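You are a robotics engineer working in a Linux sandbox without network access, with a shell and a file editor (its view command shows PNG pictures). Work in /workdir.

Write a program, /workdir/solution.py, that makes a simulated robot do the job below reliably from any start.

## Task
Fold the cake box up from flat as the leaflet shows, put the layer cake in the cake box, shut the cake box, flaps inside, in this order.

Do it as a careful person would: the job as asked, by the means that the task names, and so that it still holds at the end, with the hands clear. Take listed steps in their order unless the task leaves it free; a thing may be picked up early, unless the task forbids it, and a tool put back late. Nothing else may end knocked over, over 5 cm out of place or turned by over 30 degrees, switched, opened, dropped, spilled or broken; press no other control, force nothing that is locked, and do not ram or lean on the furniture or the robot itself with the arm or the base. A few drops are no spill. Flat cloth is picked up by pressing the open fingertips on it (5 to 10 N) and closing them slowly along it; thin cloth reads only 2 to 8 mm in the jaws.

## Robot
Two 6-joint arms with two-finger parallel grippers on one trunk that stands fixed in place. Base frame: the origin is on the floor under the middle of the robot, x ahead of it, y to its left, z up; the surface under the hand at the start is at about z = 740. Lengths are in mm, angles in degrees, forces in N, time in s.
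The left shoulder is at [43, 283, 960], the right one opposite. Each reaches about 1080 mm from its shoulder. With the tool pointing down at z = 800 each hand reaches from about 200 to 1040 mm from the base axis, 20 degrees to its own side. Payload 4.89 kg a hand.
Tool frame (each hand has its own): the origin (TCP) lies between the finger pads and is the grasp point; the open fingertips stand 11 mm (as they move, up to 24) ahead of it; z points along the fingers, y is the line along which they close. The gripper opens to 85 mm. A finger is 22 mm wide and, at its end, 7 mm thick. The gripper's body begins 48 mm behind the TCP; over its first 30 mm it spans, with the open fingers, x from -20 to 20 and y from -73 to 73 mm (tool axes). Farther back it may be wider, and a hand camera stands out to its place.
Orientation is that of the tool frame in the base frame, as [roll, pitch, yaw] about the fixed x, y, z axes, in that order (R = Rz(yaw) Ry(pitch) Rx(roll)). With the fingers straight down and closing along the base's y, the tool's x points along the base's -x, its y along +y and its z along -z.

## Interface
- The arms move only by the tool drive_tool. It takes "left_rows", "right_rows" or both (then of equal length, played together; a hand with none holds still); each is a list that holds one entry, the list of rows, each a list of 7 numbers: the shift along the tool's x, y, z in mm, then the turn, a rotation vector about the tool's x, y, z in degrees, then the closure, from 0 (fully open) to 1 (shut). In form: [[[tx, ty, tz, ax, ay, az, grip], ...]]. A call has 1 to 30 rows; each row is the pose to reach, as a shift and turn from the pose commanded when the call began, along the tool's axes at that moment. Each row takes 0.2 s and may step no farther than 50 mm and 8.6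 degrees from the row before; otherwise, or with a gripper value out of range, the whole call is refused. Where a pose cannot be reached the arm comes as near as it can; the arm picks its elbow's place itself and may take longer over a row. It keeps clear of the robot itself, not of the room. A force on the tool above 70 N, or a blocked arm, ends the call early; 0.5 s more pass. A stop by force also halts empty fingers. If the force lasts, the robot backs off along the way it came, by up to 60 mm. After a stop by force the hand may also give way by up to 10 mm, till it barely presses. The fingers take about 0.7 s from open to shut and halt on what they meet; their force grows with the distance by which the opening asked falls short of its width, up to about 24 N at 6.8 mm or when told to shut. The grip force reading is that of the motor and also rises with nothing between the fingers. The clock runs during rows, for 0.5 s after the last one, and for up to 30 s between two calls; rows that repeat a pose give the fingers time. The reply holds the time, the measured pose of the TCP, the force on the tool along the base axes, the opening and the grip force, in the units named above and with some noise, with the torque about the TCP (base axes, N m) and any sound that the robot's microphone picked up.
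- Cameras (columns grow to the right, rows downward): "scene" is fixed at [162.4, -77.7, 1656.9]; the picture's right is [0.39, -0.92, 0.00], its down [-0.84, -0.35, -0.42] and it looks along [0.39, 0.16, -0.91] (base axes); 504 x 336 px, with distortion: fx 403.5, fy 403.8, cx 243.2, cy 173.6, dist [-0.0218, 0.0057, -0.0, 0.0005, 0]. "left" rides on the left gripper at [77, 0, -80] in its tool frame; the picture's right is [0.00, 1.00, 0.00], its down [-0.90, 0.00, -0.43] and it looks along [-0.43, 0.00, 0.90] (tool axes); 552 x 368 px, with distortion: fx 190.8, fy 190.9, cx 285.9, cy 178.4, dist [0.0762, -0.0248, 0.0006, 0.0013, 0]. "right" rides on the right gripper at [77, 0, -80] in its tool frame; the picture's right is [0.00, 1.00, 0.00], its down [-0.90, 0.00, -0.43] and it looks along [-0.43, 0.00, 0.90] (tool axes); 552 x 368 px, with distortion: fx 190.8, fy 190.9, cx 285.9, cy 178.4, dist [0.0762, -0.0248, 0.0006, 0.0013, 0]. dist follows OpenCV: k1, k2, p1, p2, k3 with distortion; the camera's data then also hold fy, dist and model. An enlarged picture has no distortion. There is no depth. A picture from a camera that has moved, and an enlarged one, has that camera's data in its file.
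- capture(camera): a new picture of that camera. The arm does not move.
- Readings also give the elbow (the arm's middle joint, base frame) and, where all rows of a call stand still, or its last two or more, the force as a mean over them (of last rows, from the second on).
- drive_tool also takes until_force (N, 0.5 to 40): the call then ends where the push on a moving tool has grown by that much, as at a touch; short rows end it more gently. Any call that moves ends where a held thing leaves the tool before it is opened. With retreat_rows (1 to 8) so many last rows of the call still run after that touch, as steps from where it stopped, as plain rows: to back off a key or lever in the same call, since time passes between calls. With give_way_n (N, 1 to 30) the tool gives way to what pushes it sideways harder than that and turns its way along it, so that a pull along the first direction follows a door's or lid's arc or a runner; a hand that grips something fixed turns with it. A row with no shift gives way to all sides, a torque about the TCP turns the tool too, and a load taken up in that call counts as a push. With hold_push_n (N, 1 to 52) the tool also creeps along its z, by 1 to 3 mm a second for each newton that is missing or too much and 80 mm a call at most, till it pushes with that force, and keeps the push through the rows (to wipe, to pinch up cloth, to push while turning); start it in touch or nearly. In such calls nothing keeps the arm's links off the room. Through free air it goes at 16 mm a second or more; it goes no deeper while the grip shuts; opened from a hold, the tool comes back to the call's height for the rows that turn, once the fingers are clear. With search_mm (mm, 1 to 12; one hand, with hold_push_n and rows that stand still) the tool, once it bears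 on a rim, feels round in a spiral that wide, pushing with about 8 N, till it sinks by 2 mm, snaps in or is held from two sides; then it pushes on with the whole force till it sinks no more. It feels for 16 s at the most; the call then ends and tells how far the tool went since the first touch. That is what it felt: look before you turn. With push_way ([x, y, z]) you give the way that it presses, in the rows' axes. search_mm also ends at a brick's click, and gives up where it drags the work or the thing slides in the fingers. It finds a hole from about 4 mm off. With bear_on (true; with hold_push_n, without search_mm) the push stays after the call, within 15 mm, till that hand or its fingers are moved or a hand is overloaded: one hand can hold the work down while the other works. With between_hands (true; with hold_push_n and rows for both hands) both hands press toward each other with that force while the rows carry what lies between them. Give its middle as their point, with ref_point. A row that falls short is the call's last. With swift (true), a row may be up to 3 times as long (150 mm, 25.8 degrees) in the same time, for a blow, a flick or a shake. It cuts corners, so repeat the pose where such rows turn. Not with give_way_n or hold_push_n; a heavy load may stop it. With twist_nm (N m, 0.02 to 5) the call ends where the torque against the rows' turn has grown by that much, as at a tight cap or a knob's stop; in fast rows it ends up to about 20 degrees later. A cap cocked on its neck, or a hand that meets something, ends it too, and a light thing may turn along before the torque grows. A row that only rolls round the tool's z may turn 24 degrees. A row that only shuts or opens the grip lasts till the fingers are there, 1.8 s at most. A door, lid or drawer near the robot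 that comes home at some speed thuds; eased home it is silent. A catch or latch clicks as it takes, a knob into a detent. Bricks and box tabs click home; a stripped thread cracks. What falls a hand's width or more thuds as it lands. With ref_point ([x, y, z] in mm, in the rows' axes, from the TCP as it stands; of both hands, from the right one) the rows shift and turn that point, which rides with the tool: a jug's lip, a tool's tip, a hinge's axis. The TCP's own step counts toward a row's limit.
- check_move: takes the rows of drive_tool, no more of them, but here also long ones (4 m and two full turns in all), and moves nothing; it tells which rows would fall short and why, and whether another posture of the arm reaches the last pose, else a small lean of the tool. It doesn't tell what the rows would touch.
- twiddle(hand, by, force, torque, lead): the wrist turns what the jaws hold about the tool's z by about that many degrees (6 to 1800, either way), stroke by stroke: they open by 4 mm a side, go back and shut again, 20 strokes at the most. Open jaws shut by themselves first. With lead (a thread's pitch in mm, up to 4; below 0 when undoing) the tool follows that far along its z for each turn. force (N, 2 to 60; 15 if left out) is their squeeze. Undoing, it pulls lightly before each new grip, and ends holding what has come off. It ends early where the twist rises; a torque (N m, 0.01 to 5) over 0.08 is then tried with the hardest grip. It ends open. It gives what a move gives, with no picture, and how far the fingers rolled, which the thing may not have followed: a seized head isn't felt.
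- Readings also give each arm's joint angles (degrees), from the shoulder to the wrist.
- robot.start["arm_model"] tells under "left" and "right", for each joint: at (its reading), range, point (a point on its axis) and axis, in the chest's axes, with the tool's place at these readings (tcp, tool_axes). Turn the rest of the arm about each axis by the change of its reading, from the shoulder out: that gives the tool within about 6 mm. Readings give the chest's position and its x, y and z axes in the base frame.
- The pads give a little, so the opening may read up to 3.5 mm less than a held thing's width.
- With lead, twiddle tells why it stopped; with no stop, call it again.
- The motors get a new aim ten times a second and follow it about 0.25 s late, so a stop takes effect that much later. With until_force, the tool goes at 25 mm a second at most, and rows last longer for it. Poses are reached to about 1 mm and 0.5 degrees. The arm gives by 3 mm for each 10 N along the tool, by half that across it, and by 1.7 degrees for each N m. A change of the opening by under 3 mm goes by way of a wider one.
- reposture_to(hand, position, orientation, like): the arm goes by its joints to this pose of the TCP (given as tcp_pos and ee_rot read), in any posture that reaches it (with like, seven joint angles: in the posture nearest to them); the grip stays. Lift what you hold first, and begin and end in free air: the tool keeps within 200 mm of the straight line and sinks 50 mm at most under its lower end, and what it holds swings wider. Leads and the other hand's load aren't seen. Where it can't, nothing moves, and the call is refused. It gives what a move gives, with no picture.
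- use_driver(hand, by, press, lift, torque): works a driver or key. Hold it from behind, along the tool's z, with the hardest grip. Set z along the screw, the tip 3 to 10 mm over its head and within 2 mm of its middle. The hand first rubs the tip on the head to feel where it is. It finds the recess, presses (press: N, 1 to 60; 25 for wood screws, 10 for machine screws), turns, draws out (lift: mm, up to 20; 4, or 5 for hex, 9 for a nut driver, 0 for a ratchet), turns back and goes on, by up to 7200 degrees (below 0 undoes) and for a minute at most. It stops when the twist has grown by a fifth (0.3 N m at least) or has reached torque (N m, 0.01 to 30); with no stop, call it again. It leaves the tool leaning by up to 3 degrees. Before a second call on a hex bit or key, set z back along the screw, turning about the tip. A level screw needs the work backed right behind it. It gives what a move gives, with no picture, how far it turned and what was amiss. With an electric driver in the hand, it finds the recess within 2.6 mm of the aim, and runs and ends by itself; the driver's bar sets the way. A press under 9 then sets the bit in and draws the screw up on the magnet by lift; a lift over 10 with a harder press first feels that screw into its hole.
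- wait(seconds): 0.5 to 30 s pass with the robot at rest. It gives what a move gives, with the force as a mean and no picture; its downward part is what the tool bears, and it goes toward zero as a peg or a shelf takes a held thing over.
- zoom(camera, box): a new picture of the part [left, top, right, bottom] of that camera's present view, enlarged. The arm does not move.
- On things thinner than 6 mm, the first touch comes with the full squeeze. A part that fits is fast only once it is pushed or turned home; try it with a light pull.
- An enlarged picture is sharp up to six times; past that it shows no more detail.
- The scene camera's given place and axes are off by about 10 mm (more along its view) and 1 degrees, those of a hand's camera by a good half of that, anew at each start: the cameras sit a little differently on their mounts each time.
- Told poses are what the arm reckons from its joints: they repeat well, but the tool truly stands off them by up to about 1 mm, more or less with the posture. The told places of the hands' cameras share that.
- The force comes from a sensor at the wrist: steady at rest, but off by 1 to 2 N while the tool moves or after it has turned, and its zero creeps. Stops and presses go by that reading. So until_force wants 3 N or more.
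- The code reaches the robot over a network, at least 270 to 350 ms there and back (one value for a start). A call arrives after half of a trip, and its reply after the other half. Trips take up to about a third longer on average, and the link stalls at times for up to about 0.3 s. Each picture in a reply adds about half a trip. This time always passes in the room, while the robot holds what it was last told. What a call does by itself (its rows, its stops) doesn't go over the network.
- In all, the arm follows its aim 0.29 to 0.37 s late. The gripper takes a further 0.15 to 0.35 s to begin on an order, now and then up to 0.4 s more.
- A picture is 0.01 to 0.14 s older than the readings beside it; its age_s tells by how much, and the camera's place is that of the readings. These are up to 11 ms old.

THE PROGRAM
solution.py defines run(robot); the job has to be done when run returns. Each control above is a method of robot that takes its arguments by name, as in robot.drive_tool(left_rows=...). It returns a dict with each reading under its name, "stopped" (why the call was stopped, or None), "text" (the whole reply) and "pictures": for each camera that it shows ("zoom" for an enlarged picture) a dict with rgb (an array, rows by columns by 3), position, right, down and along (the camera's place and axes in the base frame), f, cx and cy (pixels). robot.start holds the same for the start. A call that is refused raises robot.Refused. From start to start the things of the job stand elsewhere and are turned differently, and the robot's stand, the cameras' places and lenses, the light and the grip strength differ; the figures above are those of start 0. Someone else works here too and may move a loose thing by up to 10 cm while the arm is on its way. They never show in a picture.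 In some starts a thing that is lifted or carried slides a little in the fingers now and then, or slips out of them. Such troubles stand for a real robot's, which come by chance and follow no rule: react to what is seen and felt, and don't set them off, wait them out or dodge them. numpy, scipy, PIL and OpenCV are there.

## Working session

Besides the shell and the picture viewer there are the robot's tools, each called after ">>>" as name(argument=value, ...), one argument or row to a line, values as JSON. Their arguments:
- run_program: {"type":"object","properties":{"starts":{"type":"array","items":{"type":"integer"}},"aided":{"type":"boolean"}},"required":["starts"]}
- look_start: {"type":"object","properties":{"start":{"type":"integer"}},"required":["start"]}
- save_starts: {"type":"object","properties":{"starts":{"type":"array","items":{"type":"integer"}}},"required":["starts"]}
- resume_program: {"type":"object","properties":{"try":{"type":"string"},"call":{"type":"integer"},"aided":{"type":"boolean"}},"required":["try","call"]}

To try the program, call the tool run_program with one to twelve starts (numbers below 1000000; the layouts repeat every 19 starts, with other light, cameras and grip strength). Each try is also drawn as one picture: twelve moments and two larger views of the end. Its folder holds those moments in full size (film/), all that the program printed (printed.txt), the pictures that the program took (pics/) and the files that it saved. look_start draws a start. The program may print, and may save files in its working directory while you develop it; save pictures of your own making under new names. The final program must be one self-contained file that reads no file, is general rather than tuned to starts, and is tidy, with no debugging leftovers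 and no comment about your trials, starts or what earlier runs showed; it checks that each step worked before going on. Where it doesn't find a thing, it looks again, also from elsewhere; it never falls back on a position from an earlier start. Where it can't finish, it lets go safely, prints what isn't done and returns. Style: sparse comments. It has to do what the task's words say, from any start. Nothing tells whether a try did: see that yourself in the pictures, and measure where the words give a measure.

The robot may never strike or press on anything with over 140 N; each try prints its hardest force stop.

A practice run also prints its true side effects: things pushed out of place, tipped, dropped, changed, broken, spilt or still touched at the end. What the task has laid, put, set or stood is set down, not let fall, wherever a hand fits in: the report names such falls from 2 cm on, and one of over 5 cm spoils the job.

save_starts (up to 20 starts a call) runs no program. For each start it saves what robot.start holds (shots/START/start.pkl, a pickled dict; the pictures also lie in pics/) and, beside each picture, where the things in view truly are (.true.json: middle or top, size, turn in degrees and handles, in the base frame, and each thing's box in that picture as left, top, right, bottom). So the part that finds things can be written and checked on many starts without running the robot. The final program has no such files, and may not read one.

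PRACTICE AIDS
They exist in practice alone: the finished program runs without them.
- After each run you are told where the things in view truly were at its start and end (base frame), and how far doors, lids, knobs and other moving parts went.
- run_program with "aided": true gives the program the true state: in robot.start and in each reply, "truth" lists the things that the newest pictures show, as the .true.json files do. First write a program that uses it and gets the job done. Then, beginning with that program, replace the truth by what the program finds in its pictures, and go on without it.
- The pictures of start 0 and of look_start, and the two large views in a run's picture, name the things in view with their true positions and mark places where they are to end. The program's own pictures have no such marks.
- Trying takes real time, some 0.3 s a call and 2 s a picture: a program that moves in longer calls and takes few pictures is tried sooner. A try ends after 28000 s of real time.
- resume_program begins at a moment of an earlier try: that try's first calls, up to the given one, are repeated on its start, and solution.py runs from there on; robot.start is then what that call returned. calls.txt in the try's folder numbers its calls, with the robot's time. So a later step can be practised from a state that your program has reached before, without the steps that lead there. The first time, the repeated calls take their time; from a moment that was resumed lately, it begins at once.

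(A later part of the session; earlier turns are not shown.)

```bash
cd /workdir; cat dev/man.py; cat dev/lib.py; cat dev/mk.sh
```

```text
def sind(a):
    return np.sin(np.radians(a))


def cosd(a):
    return np.cos(np.radians(a))


def reach(w):
    """How far the fingertips stand ahead of the TCP at opening w."""
    return 23.8 + 57.15 * (np.sqrt(1 - (w / 114.3 - .106) ** 2) - .994)


def closure(w):
    return float(np.clip(1 - w / 85, 0, 1))


class Job:
    def __init__(s, robot):
        s.robot, s.A = robot, Arms(robot)
        s.B = box_frame(robot.start)

    def locate(s):
        s.B = box_frame(s.A.r)

    def hand(s, k):
        return 'left' if k * s.B[1, 0] > 0 else 'right'

    def at(s, p, x, off, lean=(0, 0)):
        """Tool pose whose tool point off is at box point p; tool x about along x; the wrist leans toward lean (degrees)."""
        z = [-np.tan(np.radians(lean[0])), -np.tan(np.radians(lean[1])), -1]
        return s.B @ tip_pose(frame(z, x), p, off)

    def go(s, k, way, **kw):
        return s.A.go(**{s.hand(k): way}, **kw)

    def both(s, k, way, other, **kw):
        return s.A.go(**{s.hand(k): way, s.hand(-k): other}, **kw)

    def tell(s, name, k):
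        tell(s.A, name, s.B, [s.hand(k)])

    def raised(s, k, z):
        T = s.A.cmd[s.hand(k)]
        return shifted(T, [0, 0, max(0, 740 + z - T[2, 3])])

    def holder(s, k, x, y, w, z):
        return s.at([k * x, y, z], [k, 0, 0], (11, 0, reach(w)), (20 * k, 0)), closure(w)

    def swap(s, k, start, x, y, w, z=75):
        """Hand k goes to the start of its stroke while the other hand takes up holding the card down."""
        T, g = start
        over = shifted(T, [0, 0, 740 + z + 24 - T[2, 3]])
        s.both(k, [s.raised(k, z + 24), (over, g), shifted(T, [0, 0, 8])], [s.raised(-k, z + 24), s.holder(-k, x, y, w, z), s.holder(-k, x, y, w, 5)])
        for h in HANDS:
            s.A.free(h)
        s.bear(-k)

    def catch(s, k, at, r):
        """Slide the fingertip along the table against the card's edge; returns where the edge is."""
        h = s.hand(k)
        out = at(1, 0)[:3, 3] - at(0, 0)[:3, 3]
        where = lambda: (s.A.meas(h)[:3, 3] - at(0, 0)[:3, 3]) @ np.column_stack([out, [0, 0, 1]])
        z = -.7
        for _ in range(5):
            s.go(k, [at(r + 5, z)] * 3)
            push = s.A.force(h)[2]
            if push > 1.2:
                break
            z -= 1
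        z += (push - 1.5) * .3
        d = r - 2.2
        for _ in range(8):
            s.go(k, [at(d, z)] * 3, step=4)
            push = s.A.force(h) @ out
            if push > 6:
                break
            d -= 1.2 if push > 3.5 else 2.2
        print(f'   catch z {z:.1f} d {d:.1f} at {v3(where())} push {push:.1f} fz {s.A.force(h)[2]:.1f}')
        return where()[0], d, z

    def stroke(s, k, at, r, top, dwell=2, name='', back=60):
        """at(d, z): pose with the finger's leading edge d outside of the crease at height z."""
        _, d, z = s.catch(k, at, r)

        def arc(a):
            fade = np.interp(a, [45, 90], [1, 0])
            if a <= 90:
                out, up = (r + (d - r) * fade) * cosd(a) + .8 * sind(a) * (1 - fade), (r + (d - r) * fade) * sind(a) - 7 * (1 - fade)
            else:
                out, up = (r - 7) * cosd(a) + .8 * sind(a), (r - 7) * sind(a) + .8 - .8 * cosd(a)
            return at(out, up + z + .4)
        s.go(k, [arc(a) for a in [3, 7, 13, 22, 33, 45, *np.linspace(45, top, int(np.ceil((top - 45) / 15)) + 1)[1:]]] + [arc(top)] * dwell)
        s.tell(name + ' top', k)
        if back is not None:
            s.go(k, [arc(a) for a in np.linspace(top, back, 5)[1:]])
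            s.tell(name + ' rest', k)

    def bear(s, k):
        T = s.A.cmd[s.hand(k)]
        s.go(k, [T] * 4, hold_push_n=15, bear_on=True, push_way=[float(v) for v in -T[2, :3]])

    def side_at(s, k):
        return lambda d, z: s.at([k * (91 + d), 0, z], [k, 0, 0], (-11, 0, 23.8))

    def ear(s, k):
        """The shut fingertip rolls on the ear's outer face, corner after corner, so that it does not drag the side along."""
        def at(a):
            e = np.array([-sind(a), -cosd(a)])
            corner, rho = ((-11, 7), 46) if a < 34 else ((-7, 13), 39) if a < 90 else ((7, 13), 25)
            x, y = [94, -47.4] + rho * e - corner + .8 * np.array([cosd(a), -sind(a)])
            return s.at([k * x, y, np.interp(a, [0, 90], [7, 14])], [k, 0, 0], (0, 0, 23.8))
        return at

    def fold_ear(s, k, top=145):
        at = s.ear(k)
        s.go(k, [at(a) for a in (-55, -40, -25, -10, 5, 20, 34, 48)], step=15)
        s.tell('ear 48', k)
        s.go(k, [at(a) for a in (62, 76, 90)] + [at(a) for a in np.linspace(90, top, 5)[1:]] + [at(top)] * 2, step=15)
        s.tell('ear top', k)
        s.go(k, [at(a) for a in np.linspace(top, 60, 5)[1:]])
        s.tell('ear rest', k)

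    def front_at(s, k, x=15):
        v = 1 if s.B[0, 1] < 0 else -1
        return lambda y, z: s.at([k * x, y, z], [0, v, 0], (11 * v, 0, 23.8))

    def raise_front(s, k):
        at0 = s.front_at(k)
        at = lambda d, z: at0(-49.5 - d, z)
        edge, d, z = s.catch(k, at, 88)
        first = [at(47 + (d - 47) * cosd(a), (d - 47) * sind(a) + z + .4) for a in (3, 7, 13, 22, 33, 45)]
        s.go(k, first + first[-1:])
        s.tell('bite', k)
        s.go(k, [first[-2], first[-3], at(d + 4, 10), at(d + 6, 1)])
        s.tell('let down', k)
        def arc(a):
            R = np.interp(a, [0, 45, 90], [edge - 3, edge - 4, edge - 2])
            return at(R * cosd(a), max(R * sind(a) - np.interp(a, [40, 90], [9, 18]), 1))
        for part in ((6, 9, 14, 20), (27, 34, 42), (50, 58, 66), (78, 90)):
            s.go(k, [arc(a) for a in part])
            s.tell(f'front {part[-1]}', k)
        return at

    def roll_at(s, k):
        def at(f, u, lean, slack=0, dz=0):
            d = lambda a: np.array([-cosd(a), sind(a)])
            foot, n = np.array([-49.5, .8]), d(180 - lean)
            ridge = foot + 42.2 * d(f) + 4.8 * d(f + np.interp(u, [85, 160, 180], [8, 25, 55]))
            c = ridge + 25 * d(f + u) + (.8 + 7 * max(0, sind(180 - f - u - lean))) * d(f + u - 90)
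            w = max(((c - foot) @ d(f + 90) + .8) / (n @ d(f + 90)), (c - ridge) @ n + .8, (c - foot - 42.2 * d(f)) @ n + .8) + slack
            w = max(w, 0)
            return s.at([k * 20, c[0], c[1] + dz], [k, 0, 0], (0, -k * w / 2, reach(w)), (0, -lean)), closure(w)
        return at

    def roll(s, k):
        at = s.roll_at(k)
        T, g = at(28, 75, 20, 22)
        s.go(k, [s.raised(k, 120), (shifted(T, [0, 0, 30]), g), T])
        s.A.free(s.hand(k))
        s.go(k, [at(f, u, 20, sl) for f, u, sl in ((38, 82, 20), (48, 88, 17), (56, 96, 14), (62, 105, 10), (64, 108, 5), (66, 108, 0))], step=6)
        s.tell('roll 108', k)
        s.go(k, [at(f, u, 20) for f, u in ((72, 108), (78, 108), (84, 109), (89, 112))], step=5)
        s.tell('roll 112', k)
        s.snap('r1')
        s.go(k, [at(90, u, l) for u, l in ((120, 18), (130, 15), (140, 11), (150, 7), (160, 3), (170, 0), (180, 0))], step=2)
        s.tell('roll 180', k)
        T, g = at(90, 180, 0)
        s.go(k, [(T, 1)] * 3)
        s.tell('shut', k)
        s.snap('r2')
        for dz in (2, 4, 6, 9, 12):
            s.go(k, [(shifted(T, [0, 0, -dz]), 1)] * 2)
            s.tell(f'down {dz}', k)
        s.go(k, [(shifted(T, [0, 0, -12]), closure(16))] * 4)
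        s.tell('open', k)
        s.snap('r4')

    def snap(s, name):
        snap(s.A, name, s.B[:3, 3] + [0, 0, 20], 160)
import re
import time
import cv2
import numpy as np
from scipy.spatial.transform import Rotation as Rot, Slerp

np.set_printoptions(precision=1, suppress=True, linewidth=160)
HANDS = ('left', 'right')


def pose(R, p):
    T = np.eye(4)
    T[:3, :3] = R
    T[:3, 3] = p
    return T


def rot(axis, deg):
    v = np.eye(3)['xyz'.index(axis)] if isinstance(axis, str) else np.asarray(axis, float) / np.linalg.norm(axis)
    return Rot.from_rotvec(v * np.radians(deg)).as_matrix()


def frame(z, x):
    z = np.asarray(z, float) / np.linalg.norm(z)
    x = np.asarray(x, float) - z * np.dot(x, z)
    x /= np.linalg.norm(x)
    return np.column_stack([x, np.cross(z, x), z])


def angle(Ra, Rb):
    return np.degrees(Rot.from_matrix(Ra.T @ Rb).magnitude())


def blend(A, B, t):
    v = Rot.from_matrix(A[:3, :3].T @ B[:3, :3]).as_rotvec()
    return pose(A[:3, :3] @ Rot.from_rotvec(v * t).as_matrix(), A[:3, 3] + t * (B[:3, 3] - A[:3, 3]))


class Arms:
    def __init__(s, robot):
        s.robot = robot
        s.r = robot.start
        s.cmd = {h: s.meas(h) for h in HANDS}
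        s.known = {h: 2 for h in HANDS}
        s.zero = {h: s.raw(h) for h in HANDS}
        s.grip = {h: float(np.clip(1 - s.r[h + '_grip_width'] / 85, 0, 1)) for h in HANDS}

    def meas(s, h):
        return pose(Rot.from_euler('xyz', s.r[h + '_ee_rot'], degrees=True).as_matrix(), s.r[h + '_tcp_pos'])

    def raw(s, h):
        return np.array(s.r[h + '_force'])

    def force(s, h):
        return s.raw(h) - s.zero[h]

    def free(s, h):
        """The hand stands in free air: zero its force and refine the estimate of its commanded pose."""
        s.zero[h] = s.raw(h)
        off = np.linalg.norm(s.meas(h)[:3, 3] - s.cmd[h][:3, 3])
        if off > 2:
            if s.known[h]:
                print('   short by', round(off, 1), h, [l for l in s.r['text'].split('\n') if 'short' in l or 'reach' in l])
            s.known[h] = 0
        s.cmd[h] = blend(s.cmd[h], s.meas(h), 1 / (1 + s.known[h]))
        s.known[h] = min(s.known[h] + 1, 6)

    def rows(s, h, path):
        inv = np.linalg.inv(s.cmd[h])
        out = []
        for T, g in path:
            D = inv @ T
            out.append([*map(float, D[:3, 3]), *map(float, Rot.from_matrix(D[:3, :3]).as_rotvec(degrees=True)), float(g)])
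        return [out]

    def resync(s, h):
        T = s.meas(h)
        f = T[:3, :3].T @ s.force(h)
        T[:3, 3] -= T[:3, :3] @ (f * [.15, .15, .3])
        s.cmd[h], s.known[h] = T, 0

    def play(s, paths, **kw):
        """Plays the rows; returns how many were done before a stop, or None if there was none."""
        n = len(next(iter(paths.values())))
        for i in range(0, n, 30):
            part = {h: p[i:i + 30] for h, p in paths.items()}
            s.r = s.robot.drive_tool(**{h + '_rows': s.rows(h, p) for h, p in part.items()}, **kw)
            why = s.r['stopped']
            for l in s.r['text'].split('\n'):
                if 'click' in l or 'sound' in l or 'thud' in l: print('   heard:', l, [k for k in s.r if not k.startswith(HANDS)])
            row = re.search(r'row (\d+)', why or '')
            done = int(row.group(1)) if row else 30
            for h, p in part.items():
                s.cmd[h], s.grip[h] = p[:done][-1]
                if why or 'hold_push_n' in kw or 'out of reach' in s.r['text']:
                    s.resync(h)
            if why:
                print('   stop:', why[:70])
                if 'held thing' not in why and 'until_force' not in kw:
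                    raise RuntimeError(why)
                return i + done
            if 'out of reach' in s.r['text']:
                raise RuntimeError([l for l in s.r['text'].split('\n') if 'out of reach' in l])

    def go(s, left=None, right=None, step=40, turn=8, **kw):
        """left/right: a pose, (pose, grip) or a list of these; lists of both hands run in step."""
        ways = {}
        for h, w in (('left', left), ('right', right)):
            if w is not None:
                g, ways[h] = s.grip[h], [(s.cmd[h], s.grip[h])]
                for k in (w if isinstance(w, list) else [w]):
                    T, g = k if isinstance(k, tuple) else (k, g)
                    ways[h].append((T, g))
        m = max(len(w) for w in ways.values())
        ways = {h: w + [w[-1]] * (m - len(w)) for h, w in ways.items()}
        paths = {h: [] for h in ways}
        for i in range(1, m):
            n = 1
            for w in ways.values():
                A, B = w[i - 1][0], w[i][0]
                n = max(n, int(np.ceil(np.linalg.norm(A[:3, 3] - B[:3, 3]) / step - 1e-6)), int(np.ceil(angle(A[:3, :3], B[:3, :3]) / turn - 1e-6)))
            for h, w in ways.items():
                (A, ga), (B, gb) = w[i - 1], w[i]
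                paths[h] += [(blend(A, B, k / n), ga + (gb - ga) * k / n) for k in range(1, n + 1)]
        done = s.play(paths, **kw)
        if done is not None and 'held thing' in s.r['stopped']:
            return s.go(**{h: p[done - 1:] for h, p in paths.items()}, step=step, turn=turn, **kw)
        return done is None


def shifted(T, d):
    T = T.copy()
    T[:3, 3] += d
    return T


def tip_pose(R, p, off):
    """The tool pose with turn R whose tool-frame point off lies at p."""
    return pose(R, np.asarray(p, float) - R @ np.asarray(off, float))


def truth(r):
    t = r.get('truth')
    if isinstance(t, dict):
        t = t.get('things', t)
    return {k['name'].replace('cake box ', ''): k for k in t}


def box_frame(r):
    b = truth(r)['cake box']
    return pose(rot('z', b['yaw']), [b['centre'][0], b['centre'][1], 740])


def project(p, X):
    d = np.atleast_2d(X) - p['position']
    z = d @ p['along']
    return np.column_stack([p['cx'] + p['f'] * (d @ p['right']) / z, p['cy'] + p['f'] * (d @ p['down']) / z])


def snap(A, name, X, half=190):
    p = A.robot.start['pictures']['scene'] if 'scene' in A.robot.start.get('pictures', {}) else A.robot.capture(camera='scene')['pictures']['scene']
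    c = project(p, X)[0]
    w = half * p['f'] / np.linalg.norm(np.asarray(X) - p['position'])
    h = w * 2 / 3
    c = np.clip(c, [w, h], [504 - w, 336 - h])
    r = A.robot.zoom(camera='scene', box=[int(c[0] - w), int(c[1] - h), int(c[0] + w), int(c[1] + h)])
    cv2.imwrite(name + '.png', r['pictures']['zoom']['rgb'][:, :, ::-1])
    if 'truth' in r:
        state(r, name)
    return r


SHORT = {'left side': 'LS', 'right side': 'RS', 'left front ear': 'LE', 'right front ear': 'RE', 'front wall': 'FW', 'wall top': 'WT', 'inner wall': 'IW',
         'back wall': 'BW', 'lid': 'LID', 'left lid wing': 'LW', 'right lid wing': 'RW', 'lid flap': 'FL'}


WATCH = ['BW', 'LID', 'LW', 'RW', 'FL']


def st(r):
    T = truth(r)
    b = T.get('cake box')
    return (f"box {b['centre'][0]:.0f},{b['centre'][1]:.0f},{b['centre'][2]:.0f} y{b['yaw']:.0f} t{b['tilt']} " if b else '') + ' '.join(f"{v}={T[k]['now']:.0f}" for k, v in SHORT.items() if k in T and v in WATCH and abs(T[k]['now']) >= .5)


def state(r, name=''):
    print('  >', name, st(r))


def v3(v):
    return '[' + ' '.join(f'{x:.1f}' for x in v) + ']'


def tell(A, name, B=None, hands=HANDS):
    B = np.eye(4) if B is None else B
    print(name, f"t={A.r['time_s']:.0f}", ' | '.join(f"{h[0]} p{v3((np.linalg.inv(B) @ A.meas(h))[:3, 3])} f{v3(B[:3, :3].T @ A.force(h))}" + (f" w{A.r[h + '_grip_width']}" if A.r[h + '_grip_width'] > .05 else '') for h in hands), st(A.r) if 'truth' in A.r else '')
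    extra = [l for l in A.r['text'].split('\n') if not l.startswith(('left_', 'right_', 'left joints', 'right joints', 'chest', 'time', 'stopped'))]
    if extra:
        print('   !!', extra)
#!/bin/bash
cd /workdir/dev; cat "$@" > ../solution.py; python3 -m py_compile ../solution.py
```

```bash
cd /workdir; for f in e8 e10 e15a e17a e18b e19 e20 e21; do echo "=== $f"; cat dev/$f.py; done
```

```text
=== e8

def run(robot):
    J = Job(robot); A = J.A
    k = -1 if J.hand(-1) == 'left' else 1
    J.swap(k, (J.side_at(k)(47, 0), 1), 55, 0, 56)
    J.stroke(k, J.side_at(k), 42, 160, name='side')
    J.swap(-k, (J.side_at(-k)(47, 0), 1), 55, 0, 56)
    J.stroke(-k, J.side_at(-k), 42, 160, name='side')
    J.go(-k, [J.side_at(-k)(50, 25), J.ear(-k)(-55)])
    J.fold_ear(-k)
    J.swap(k, (J.ear(k)(-55), 1), 50, 55, 50)
    J.fold_ear(k)
    J.snap('s2')
    J.locate()
    f = J.front_at(k)
    J.go(k, [J.raised(k, 100), f(-143, 70), f(-143, 8)])
    A.free(J.hand(k))
    J.stroke(k, lambda d, z: f(-96.5 - d, z), 41, 158, name='hook')
    J.go(k, [f(-120, 8), f(-104, 4)])
    J.stroke(k, lambda d, z: f(-49.5 - d, z), 47.5, 75, name='front', back=None)
    J.go(k, [f(-110, 50)])
    J.tell('front rest', k)
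    J.snap('s3')
    J.roll(k)
=== e10

def run(robot):
    J = Job(robot); A = J.A
    k = -1 if J.hand(-1) == 'left' else 1
    T = A.cmd['left']
    A.zero['right'] = np.zeros(3); A.resync('right')
    J.go(k, [(shifted(T, J.B[:3, 1] * 0.5), closure(9))])
    T = A.cmd['left']
    J.go(k, [(T, closure(6))])
    press = lambda z: (J.at([-k * 52, -48 + max(0, 46 - z) * .25, z], [-k, 0, 0], (11, 0, 23.8), (-20 * k, 0)), 1)
    J.go(-k, [J.raised(-k, 90), press(70), press(56)])
    A.free('right')
    for z in (43, 37, 31, 26, 22, 18):
        J.go(-k, [press(z)] * 2)
        J.tell(f'press {z}', -k)
        if A.force('right')[2] > 56 or 'click' in A.r['text']: break
    J.snap('r6')
    J.go(-k, [press(50), press(90)])
    J.go(k, [(T, closure(30))])
    J.tell('open', k)
=== e15a

def prefix(J, flap_top=122):
    robot, A = J.robot, J.A
    k = -1 if J.hand(-1) == 'left' else 1
    J.go(k, [J.raised(k, 120)])
    wing = lambda k: lambda d, z: J.at([k * (87.5 + d), 150, z], [k, 0, 0], (-11, 0, 23.8))
    for j in (k, -k):
        J.swap(j, (wing(j)(40, 0), 1), 35, 113, 30)
        J.stroke(j, wing(j), 34.8, 88, name='wing', back=45)
    v = 1 if J.B[0, 1] < 0 else -1
    flap = lambda d, z: J.at([-k * 35, 183.6 + d, z], [0, v, 0], (-11 * v, 0, 23.8))
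    J.go(-k, [J.raised(-k, 90), flap(40, 66), flap(40, 8)])
    A.free(J.hand(-k))
    J.stroke(-k, flap, 34, flap_top, name='flap', back=50)
    J.both(k, [J.raised(k, 150)], [J.raised(-k, 150)])
    J.tell('clear', k)
    c = truth(robot.capture(camera='scene'))['layer cake']
    C = lambda z: pose(frame([0, 0, -1], [cosd(c['yaw'] + 180), sind(c['yaw'] + 180), 0]), [*c['centre'][:2], z])
    zg = 757 + reach(52)
    A.go(left=shifted(A.cmd['left'], [0, 150, 50]), right=[(C(890), 0)])
    A.go(right=[C(zg), (C(zg), closure(49))])
    P = lambda z: J.at([0, 2, z], [-k, 0, 0], (0, 0, reach(52) + 5))
    A.go(right=[C(zg + 45), P(57), P(57), P(8), P(1.2), P(1.2)], step=25)
    A.go(right=[(P(1.2), closure(58))])
    A.go(right=[P(110)])
    J.snap('c1')
=== e17a

def cake(J):
    robot, A = J.robot, J.A
    k = -1 if J.hand(-1) == 'left' else 1
    r = robot.capture(camera='scene')
    J.B = box_frame(r)
    c = truth(r)['layer cake']
    C = lambda z: pose(frame([0, 0, -1], [cosd(c['yaw'] + 180), sind(c['yaw'] + 180), 0]), [*c['centre'][:2], z])
    zg = 757 + reach(52)
    A.go(left=shifted(A.cmd['left'], [0, 150, 50]), right=[(C(910), 0)])
    A.go(right=[C(zg)])
    A.go(right=[(C(zg), closure(49))])
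    P = lambda z: J.at([0, 2, z], [-k, 0, 0], (0, 0, reach(52) + 5))
    A.go(right=[C(zg + 45), P(57), P(57), P(8), P(1.2), P(1.2)], step=25)
    A.go(right=[(P(1.2), closure(58))])
    A.go(right=[P(150)])
    J.snap('c1')
=== e18b

def lid_point(b, l, t, s):
    a = 180 - b - l
    return 49.6 + 42 * cosd(b) - t * cosd(a) - s * sind(a), .8 + 42 * sind(b) + t * sind(a) - s * cosd(a)


def crease(J):
    robot, A = J.robot, J.A
    k = -1 if J.hand(-1) == 'left' else 1
    j = -k
    v = 1 if J.B[0, 1] < 0 else -1
    lid = lambda y, z: J.at([j * 30, y, z], [0, v, 0], (-11 * v, 0, 23.8))
    hold = lambda y, z: (J.at([k * 55, y, z], [0, v, 0], (5 * v, 0, 23.8), (0, -27)), 1)
    J.both(j, [(lid(100, 110), 1), lid(212, 70), lid(212, 8)], [J.raised(k, 200), hold(-50, 90), hold(-50, 49)])
    for h in HANDS: A.free(h)
    J.go(k, [A.cmd[J.hand(k)]] * 5, hold_push_n=22, bear_on=True, push_way=[float(q) for q in -A.cmd[J.hand(k)][2, :3]])
    J.tell('hold', k)
    J.go(j, [lid(192, 8)], step=10)
    edge, d, z = J.catch(j, lambda d, z: lid(49.6 + d, z), 134.8)
    off = min(0, edge + .5 - 134.8)
    def arc(a):
        R = np.interp(a, [10, 45], [d - off, 133.8])
        return lid(49.6 + off + R * cosd(a) + np.interp(a, [45, 90], [0, .8]), R * sind(a) + .4 + z - np.interp(a, [60, 90], [0, 7]))
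    for part in ((1, 2.5, 5, 9, 14, 20, 27, 34, 42, 50), (58, 66, 78, 90)):
        J.go(j, [arc(a) for a in part])
        J.tell(f'up {part[-1]}', j)
    over = lambda l: lid(*(np.array(lid_point(92, l, 83, -.8)) + [off, 0]))
    for part in ((8, 18, 28, 38, 48), (54, 59, 59)):
        J.go(j, [over(l) for l in part], step=12)
        J.tell('over', j)
    J.go(j, [over(44), over(28), over(0), arc(70), lid(160, 110)])
    J.go(k, [hold(-52, 62), hold(-60, 100)])
    J.snap('k1')


def shut(J):
    robot, A = J.robot, J.A
    J.B = box_frame(robot.capture(camera='scene'))
    k = -1 if J.hand(-1) == 'left' else 1
    v = 1 if J.B[0, 1] < 0 else -1
    W = 50
    def over(j, b, l, t=65, f=1, s=-.8, x=43.5):
        return J.at([j * x, *lid_point(b, l, t, s)], rot('z', -j * 28 * f) @ [0, v, 0], (-11 * v, -j * v * W / 2, reach(W)), (15 * f * j, 0))
    pair = lambda way, **kw: J.both(k, [(over(k, *p), closure(W)) for p in way], [(over(-k, *p), closure(W)) for p in way], **kw)
    horn = lambda y, z: (J.at([k * 50, y, z], [0, v, 0], (11 * v, 0, 23.8)), 1)
    T = [over(j, 56, 44, 66, .6, -75, 69) for j in (k, -k)]
    J.both(k, [(shifted(T[0], J.B[:3, :3] @ [k * 70, -190, 0]), closure(W)), shifted(T[0], J.B[:3, :3] @ [k * 70, 0, 0]), T[0]], [(T[1], closure(W))])
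    for h in HANDS: A.free(h)
    pair([(56, 44, 64, .6, -.8, 69)] * 2, step=15)
    tell(A, 'behind', J.B)
    pair([(56, 44, 64, .8, -.8, 60), (56, 44, 64, .95, -.8, 52)] + [(56, 44, 64, 1, -.8, 44)] * 2, step=8)
    tell(A, 'wings', J.B)
    for way in ([(62, 47), (68, 50)], [(74, 53), (79, 57)], [(83, 61), (86, 65)]):
        pair(way, step=8)
        tell(A, f'{way[-1]}', J.B)
    J.snap('g2')
    pair([(86, 65, 65, 1, -.8, 56)] * 2, step=4)
    tell(A, 'let wings go', J.B)
=== e19

def run(robot):
    J = Job(robot); A = J.A
    for h in HANDS:
        A.zero[h] = np.zeros(3); A.resync(h)
    J.B = box_frame(robot.capture(camera='scene'))
    k = -1 if J.hand(-1) == 'left' else 1
    v = 1 if J.B[0, 1] < 0 else -1
    W = 50
    def over(j, b, l, t=65, f=1, s=-.8, x=58):
        return J.at([j * x, *lid_point(b, l, t, s)], rot('z', -j * 28 * f) @ [0, v, 0], (-11 * v, -j * v * W / 2, reach(W)), (15 * f * j, 0))
    pair = lambda way, **kw: J.both(k, [(over(k, *p), closure(W)) for p in way], [(over(-k, *p), closure(W)) for p in way], **kw)
    for way in ([(70, 80, 55)], [(64, 92, 45)], [(60, 100, 36)], [(58, 108, 32)], [(58, 116, 32)], [(66, 111, 32), (76, 103, 32)], [(86, 94, 32), (92, 88, 32)], [(92, 88, 42)]):
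        pair(way, step=6)
        tell(A, f'{way[-1]}', J.B)
    J.snap('h1')
    pair([(92, 88, 42, 1, -5)], step=2)
    tell(A, 'up5', J.B)
    pair([(92, 88, 42, 1, -15)], step=3)
    tell(A, 'up15', J.B)
    pair([(92, 88, 42, 1, -80)], step=10)
    tell(A, 'up80', J.B)
    robot.wait(seconds=5)
    J.snap('h2')
=== e20

def run(robot):
    J = Job(robot); A = J.A
    for h in HANDS:
        A.free(h)
    J.B = box_frame(robot.capture(camera='scene'))
    k = -1 if J.hand(-1) == 'left' else 1
    j = -k
    v = 1 if J.B[0, 1] < 0 else -1
    back = lambda y, z: (J.at([j * 10, y, z], [0, v, 0], (-11 * v, 0, 23.8)), 1)
    hold = lambda y, z: (J.at([k * 40, y, z], [0, v, 0], (5 * v, 0, 23.8), (0, -27)), 1)
    J.both(j, [back(110, 110), back(90, 70), back(80, 28)], [J.raised(k, 200), hold(-50, 90), hold(-50, 49)])
    for h in HANDS: A.free(h)
    J.go(k, [A.cmd[J.hand(k)]] * 5, hold_push_n=22, bear_on=True, push_way=[float(q) for q in -A.cmd[J.hand(k)][2, :3]])
    for y, z in ((66, 29), (60, 31), (55, 32), (52, 32), (50, 32), (48.5, 32), (47, 32), (45.5, 32)):
        J.go(j, [back(y, z)] * 2, step=4)
        tell(A, f'push {y}', J.B)
    J.snap('i1')
    J.go(j, [back(52, 32)] * 2, step=4)
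    tell(A, f'off', J.B)
    J.go(j, [back(70, 32), back(90, 100)], step=15)
    J.go(k, [hold(-52, 62), hold(-60, 130)])
    tell(A, f'off', J.B)
    robot.wait(seconds=15)
    J.snap('i2')
=== e21

def run(robot):
    J = Job(robot); A = J.A
    for h in HANDS:
        A.free(h)
    J.B = box_frame(robot.capture(camera='scene'))
    k = -1 if J.hand(-1) == 'left' else 1
    j = -k
    v = 1 if J.B[0, 1] < 0 else -1
    back = lambda y, z: (J.at([j * 10, y, z], [0, v, 0], (-11 * v, 0, 23.8)), 1)
    hold = lambda y, z: (J.at([k * 30, y, z], [0, v, 0], (0, 0, 23.8), (15 * k, 0)), 1)
    J.both(j, [back(70, 70), back(62, 32)], [hold(-42, 90), hold(-42, 56)])
    for h in HANDS: A.free(h)
    J.go(k, [hold(-42, 50), hold(-42, 46)], step=3)
    tell(A, 'pressed', J.B)
    J.go(k, [A.cmd[J.hand(k)]] * 5, hold_push_n=18, bear_on=True, push_way=[float(q) for q in -A.cmd[J.hand(k)][2, :3]])
    tell(A, 'held', J.B)
    for y, z in ((50, 32), (47, 32), (45, 32), (43, 32)):
        J.go(j, [back(y, z)] * 2, step=4)
        tell(A, f'push {y}', J.B)
    J.snap('i1')
    J.go(j, [back(54, 32)] * 2, step=4)
    tell(A, f'off', J.B)
    J.go(j, [back(70, 32), back(90, 100)], step=15)
    J.go(k, [hold(-42, 62), hold(-60, 130)])
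    tell(A, f'off', J.B)
    robot.wait(seconds=25)
    J.snap('i2')
```

```bash
cd /workdir; for f in s1 t1 t3; do echo "=== $f"; cat dev/$f.py; done; ls runs | tail -20; ls runs/042_start18 runs/043_start32; cat shots/18/pics/000_scene.true.json | head -60
```

```text
=== s1
import pickle
SH = {'left': np.array([60., 420]), 'right': np.array([60., -420])}
def down(p, heading):
    return pose(frame([0, 0, -1], [cosd(heading), sind(heading), 0]), p)
def within(h, p, far=760, near=330):
    d = p - SH[h]; n = np.linalg.norm(d)
    return SH[h] + d * np.clip(n, near, far) / n
def run(robot):
    A = Arms(robot); B = box_frame(robot.start)
    mid = (B @ [0, 39, 0, 1])[:2]
    out = {'start': robot.start, 'views': []}
    def shot(h, name):
        r = robot.capture(camera=h); p = r['pictures'][h]
        P = (B @ np.array([[x, y, 0, 1] for x in (-150, 150) for y in (-155, 235)]).T).T[:, :3]
        q = project(p, P); lo, hi = q.min(0), q.max(0)
        c = (lo + hi) / 2; w = max((hi - lo)[0], (hi - lo)[1] * 1.5) / 2
        box = [int(max(c[0] - w, 0)), int(max(c[1] - w / 1.5, 0)), int(min(c[0] + w, 552)), int(min(c[1] + w / 1.5, 368))]
        z = robot.zoom(camera=h, box=box)
        out['views'].append(dict(hand=h, name=name, pic=p, zoom=z['pictures']['zoom'], T=A.meas(h), truth=r.get('truth'), keys=list(r)))
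    a = within('left', mid + [-10, 130]); b = within('left', mid + [-10, -110]); c = within('left', mid)
    rr = within('right', mid + [-30, -330])
    A.go(left=down([*a, 1055], 180), right=down([*rr, 1055], 205))
    shot('left', 'A'); shot('right', 'R')
    A.go(left=down([*b, 1055], 180), right=down([rr[0] - 60, min(rr[1] - 120, -280), 1055], 190))
    shot('left', 'B')
    A.go(left=down([*c, 1050], 80))
    shot('left', 'C')
    print(A.r['time_s'], A.r['left_joint angles'], A.r['right_joint angles'])
    pickle.dump(out, open('data.pkl', 'wb'))
    if abs(B[0, 3] - 437) < 1 and abs(B[1, 3] - 150) < 2:
        for L, R in ((down([500, 100, 800], 90), down([500, 60, 800], 270)), (down([500, 200, 800], 90), down([500, 0, 800], 270)), (down([1100, 200, 800], 90), down([500, 0, 800], 270)), (down([500, 200, 800], -20), down([500, -100, 800], 270))):
            r = robot.check_move(left_rows=A.rows('left', [(blend(A.cmd['left'], L, .5), 1), (L, 1)]), right_rows=A.rows('right', [(blend(A.cmd['right'], R, .5), 1), (R, 1)]))
            print({k: v for k, v in r.items()})
        print(robot.start['arm_model'])
=== t1
import pickle,time,sys
exec(''.join(open(f'/workdir/src/{f}.py').read() for f in ('a_math','b_card','c_view')))
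np.set_printoptions(precision=2,suppress=True,linewidth=170)
def true_place(T):
    T={k['name'].replace('cake box ',''):k for k in T}
    b=T['cake box']; return np.array([*b['centre'][:2],b['yaw']])
for s in (19,20,21,22,23,24,25,26,27,28,32,34):
    d=pickle.load(open(f'/workdir/runs/043_start{s}/data.pkl','rb'))
    tp=true_place(d['views'][0]['truth'])
    t=time.time()
    sc=[search_card(View(d['start']['pictures'][c],np.zeros(6)),{},(600,100),500,range(0,360,8)) for c in ('left','right','scene')]
    t1=time.time()-t
    txt=' '.join(f'{a:.2f}/{np.linalg.norm(p[:2]-tp[:2]):.0f}/{wrap(p[2]-tp[2]):.0f}' for a,p in sc)
    out=[]
    for kind in ('pic','zoom'):
        V=[View(v[kind],np.zeros(6)) for v in d['views'] if v['hand']=='left']
        t=time.time()
        f=Fit(V,tp+[4,-3,2],{},seat=True)
        e=f.place-tp; e[2]=wrap(e[2])
        out.append(f"{kind} e{e} sh{f.share:.2f} rms{np.std(f.error[np.abs(f.error)<1.6]):.2f} b{f.bias:.2f}")
    print(s,txt,'|',*out,f.seat,f'{t1:.1f} {time.time()-t:.1f}s')
=== t3
import pickle,time,sys
exec(''.join(open(f'/workdir/src/{f}.py').read() for f in ('a_math','b_card','c_view','d_arms','e_poses','f_room')))
np.set_printoptions(precision=0,suppress=True,linewidth=170)
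ims=[]
for s in (19,20,21,22,23,24,25,26,27,28,32,34):
    d=pickle.load(open(f'/workdir/runs/043_start{s}/data.pkl','rb'))
    T={k['name']:k for v in d['views'] for k in v['truth']}
    tp=lambda n:np.array([*T[n]['centre'][:2],T[n]['yaw']])
    t=time.time()
    V=[View(v['pic'],np.zeros(6)) for v in d['views'] if v['hand']=='left']
    f=Fit(V,tp('cake box')+[4,-3,2],{},seat=True)
    R=View(d['views'][1]['pic'],np.zeros(6)); g=Fit([R],f.place,{},seat=True,leeway=0)
    V.append(R)
    e=lambda p,n:np.r_[p[:2]-tp(n)[:2],wrap(2*(p[2]-tp(n)[2]))/2]
    C=[search_cake(v,f.place,520,12) for v in V]
    i=int(np.argmax([c[0] for c in C])); c,z,sh=fit_cake(V[i],C[i][1],42); bs,board=search_board(V[i],c)
    room=Room(V,f.place,board)
    goal,lack=room.work_place(f.place,[WALL_STAGE,LID_STAGE]); l1=lack
    if lack>0: goal,lack=room.work_place(f.place,[WALL_STAGE])
    ff=room.first_folds(f.place,goal)[0]
    sl=room.slides(f.place,goal,{('side',ff[1]):85},[ff[1]])[0]
    print(s,' '.join(f"{a:.2f}/{np.hypot(*e(p,'layer cake')[:2]):.0f}" for a,p in C),e(c,'layer cake'),f'z{z:.0f} {sh:.2f} brd {bs:.2f}',e(board,'cake board'),'goal',goal,f'{l1:.0f} {lack:.0f} fold {ff[0]:.0f}',ff[1:],f'slide {sl[0]:.0f}',sl[2:4],f"minclr {room.card_room(sl[4][3:],outline({('side',ff[1]):85})).min():.0f} {time.time()-t:.1f}s")
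    im=np.zeros(room.from_low.shape+(3,),'u1'); im[room.over_table>0]=(90,130,170); im[room.from_tall<0]=255; im[room.from_low<0]=(0,200,200)
    for B,col in [(b,(90,90,90)) for b in sl[4][::3]]+[(on_table(*f.place),(0,0,255)),(on_table(*goal),(0,255,0))]:
        m=room.grid.fill(card_shape(B,{('side',ff[1]):85})); cv2.drawContours(im,cv2.findContours(m,0,1)[0],-1,col)
    cv2.polylines(im,[np.int32(room.grid.cells((sl[4]@wall_grip(ff[1],1))[:,:2,3]))],False,(255,0,0))
    im=np.ascontiguousarray(im.transpose(1,0,2)[::-1,::-1][50:310,20:320]); cv2.putText(im,str(s),(3,18),0,.6,(255,255,0),2); ims.append(im)
cv2.imwrite('/workdir/pics/m.png',np.vstack([np.hstack(ims[i:i+4]) for i in range(0,12,4)]))
036_start18
037_start18
038_start18
039_start18
040_start18
041_start18
042_start18
043_start19
043_start20
043_start21
043_start22
043_start23
043_start24
043_start25
043_start26
043_start27
043_start28
043_start32
043_start34
044_start9
runs/042_start18:
calls.txt
film
film.png
i1.png
i2.png
pics
printed.txt
solution.py

runs/043_start32:
calls.txt
data.pkl
film
film.png
pics
printed.txt
solution.py
{"time_s": 0.0, "things": [{"name": "cake box", "centre": [515.0, 159.0, 741.0], "size": [182.0, 99.0, 2.0], "yaw": 94.0, "tilt": 0, "foot_top_z": [740.0, 742.0], "box": [177, 223, 280, 269]}, {"name": "layer cake", "centre": [536.0, -103.0, 767.0], "size": [140.0, 52.0, 30.0], "yaw": 105.0, "tilt": 0, "foot_top_z": [752.0, 782.0], "box": [275, 180, 312, 210]}, {"name": "cake box inside", "top": [514.0, 159.0, 742.0], "size": [156.0, 66.0], "yaw": 94.0}, {"name": "cake board", "centre": [536.0, -103.0, 746.0], "size": [200.0, 130.0, 12.0], "yaw": 101.0, "tilt": 0, "foot_top_z": [740.0, 752.0], "box": [250, 187, 332, 222]}, {"name": "cake box left side", "centre": [524.0, 47.0,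 741.0], "moves": "turns", "axis": [-1.0, -0.08, 0.0], "pivot": [522.0, 68.0, 741.0], "now": -0.0, "shut_open": [90.0, 0.0], "box": [236, 217, 290, 232]}, {"name": "cake box left front ear", "centre": [598.0, 53.0, 741.0], "handles": [[618.0, 64.0, 741.0]], "moves": "turns", "axis": [0.08, -1.0, 0.0], "pivot": [571.0, 50.0, 741.0], "now": -0.0, "shut_open": [90.0, 0.0], "box": [213, 214, 246, 223]}, {"name": "cake box right front ear", "centre": [580.0, 276.0, 741.0], "handles": [[602.0, 273.0, 741.0]], "moves": "turns", "axis": [0.08, -1.0, 0.0], "pivot": [553.0, 275.0, 741.0], "now": -0.0, "shut_open": [90.0, 0.0], "box": [139, 249, 177, 265]}, {"name": "cake box right side", "centre": [506.0, 271.0, 741.0], "moves": "turns", "axis": [1.0, 0.08, 0.0], "pivot": [508.0, 250.0, 741.0], "now": -0.0, "shut_open": [90.0, 0.0], "box": [161, 256, 228, 280]}, {"name": "cake box left lid wing", "centre": [383.0, 46.0, 741.0], "handles": [[374.0, 33.0, 741.0]], "moves": "turns", "axis": [-1.0, -0.08, 0.0], "pivot": [384.0, 61.0, 741.0], "now": 0.0, "shut_open": [90.0, 0.0], "box": [305, 235, 350, 246]}, {"name": "box leaflet", "centre": [830.0, 229.0, 873.0], "size": [420.0, 193.0, 265.0], "yaw": -84.0, "tilt": 0, "foot_top_z": [740.0, 1005.0], "box": [-22, 82, 185, 271]}, {"name": "cake box front wall", "centre": [586.0, 164.0, 741.0], "moves": "turns", "axis": [0.08, -1.0, 0.0], "pivot": [564.0, 163.0, 741.0], "now": -0.0, "shut_open": [90.0, 0.0], "box": [156, 219, 235, 256]}, {"name": "cake box wall top", "centre": [609.0, 166.0, 741.0], "moves": "turns", "axis": [0.08, -1.0, 0.0], "pivot": [606.0, 166.0, 741.0], "now": -0.0, "shut_open": [90.0, 0.0], "box": [156, 219, 216, 250]}, {"name": "cake box inner wall", "centre": [632.0, 168.0, 741.0], "handles": [[644.0, 169.0, 741.0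]], "moves": "turns", "axis": [0.08, -1.0, 0.0], "pivot": [611.0, 166.0, 741.0], "now": -0.0, "shut_open": [90.0, 0.0], "box": [139, 217, 214, 250]}, {"name": "cake box back wall", "centre": [445.0, 153.0, 741.0], "moves": "turns", "axis": [-0.08, 1.0, 0.0], "pivot": [466.0, 155.0, 741.0], "now": 0.0, "shut_open": [90.0, 0.0], "box": [229, 232, 303, 275]}, {"name": "cake box right lid wing", "centre": [367.0, 250.0, 741.0], "handles": [[356.0, 261.0, 741.0]], "moves": "turns", "axis": [1.0, 0.08, 0.0], "pivot": [371.0, 235.0, 741.0], "now": 0.0, "shut_open": [90.0, 0.0], "box": [257, 274, 311, 297]}, {"name": "cake box lid", "centre": [378.0, 148.0, 741.0], "moves": "turns", "axis": [-0.08, 1.0, 0.0], "pivot": [424.0, 152.0, 741.0], "now": 0.0, "shut_open": [90.0, 0.0], "box": [255, 236, 352, 290]}]}
```

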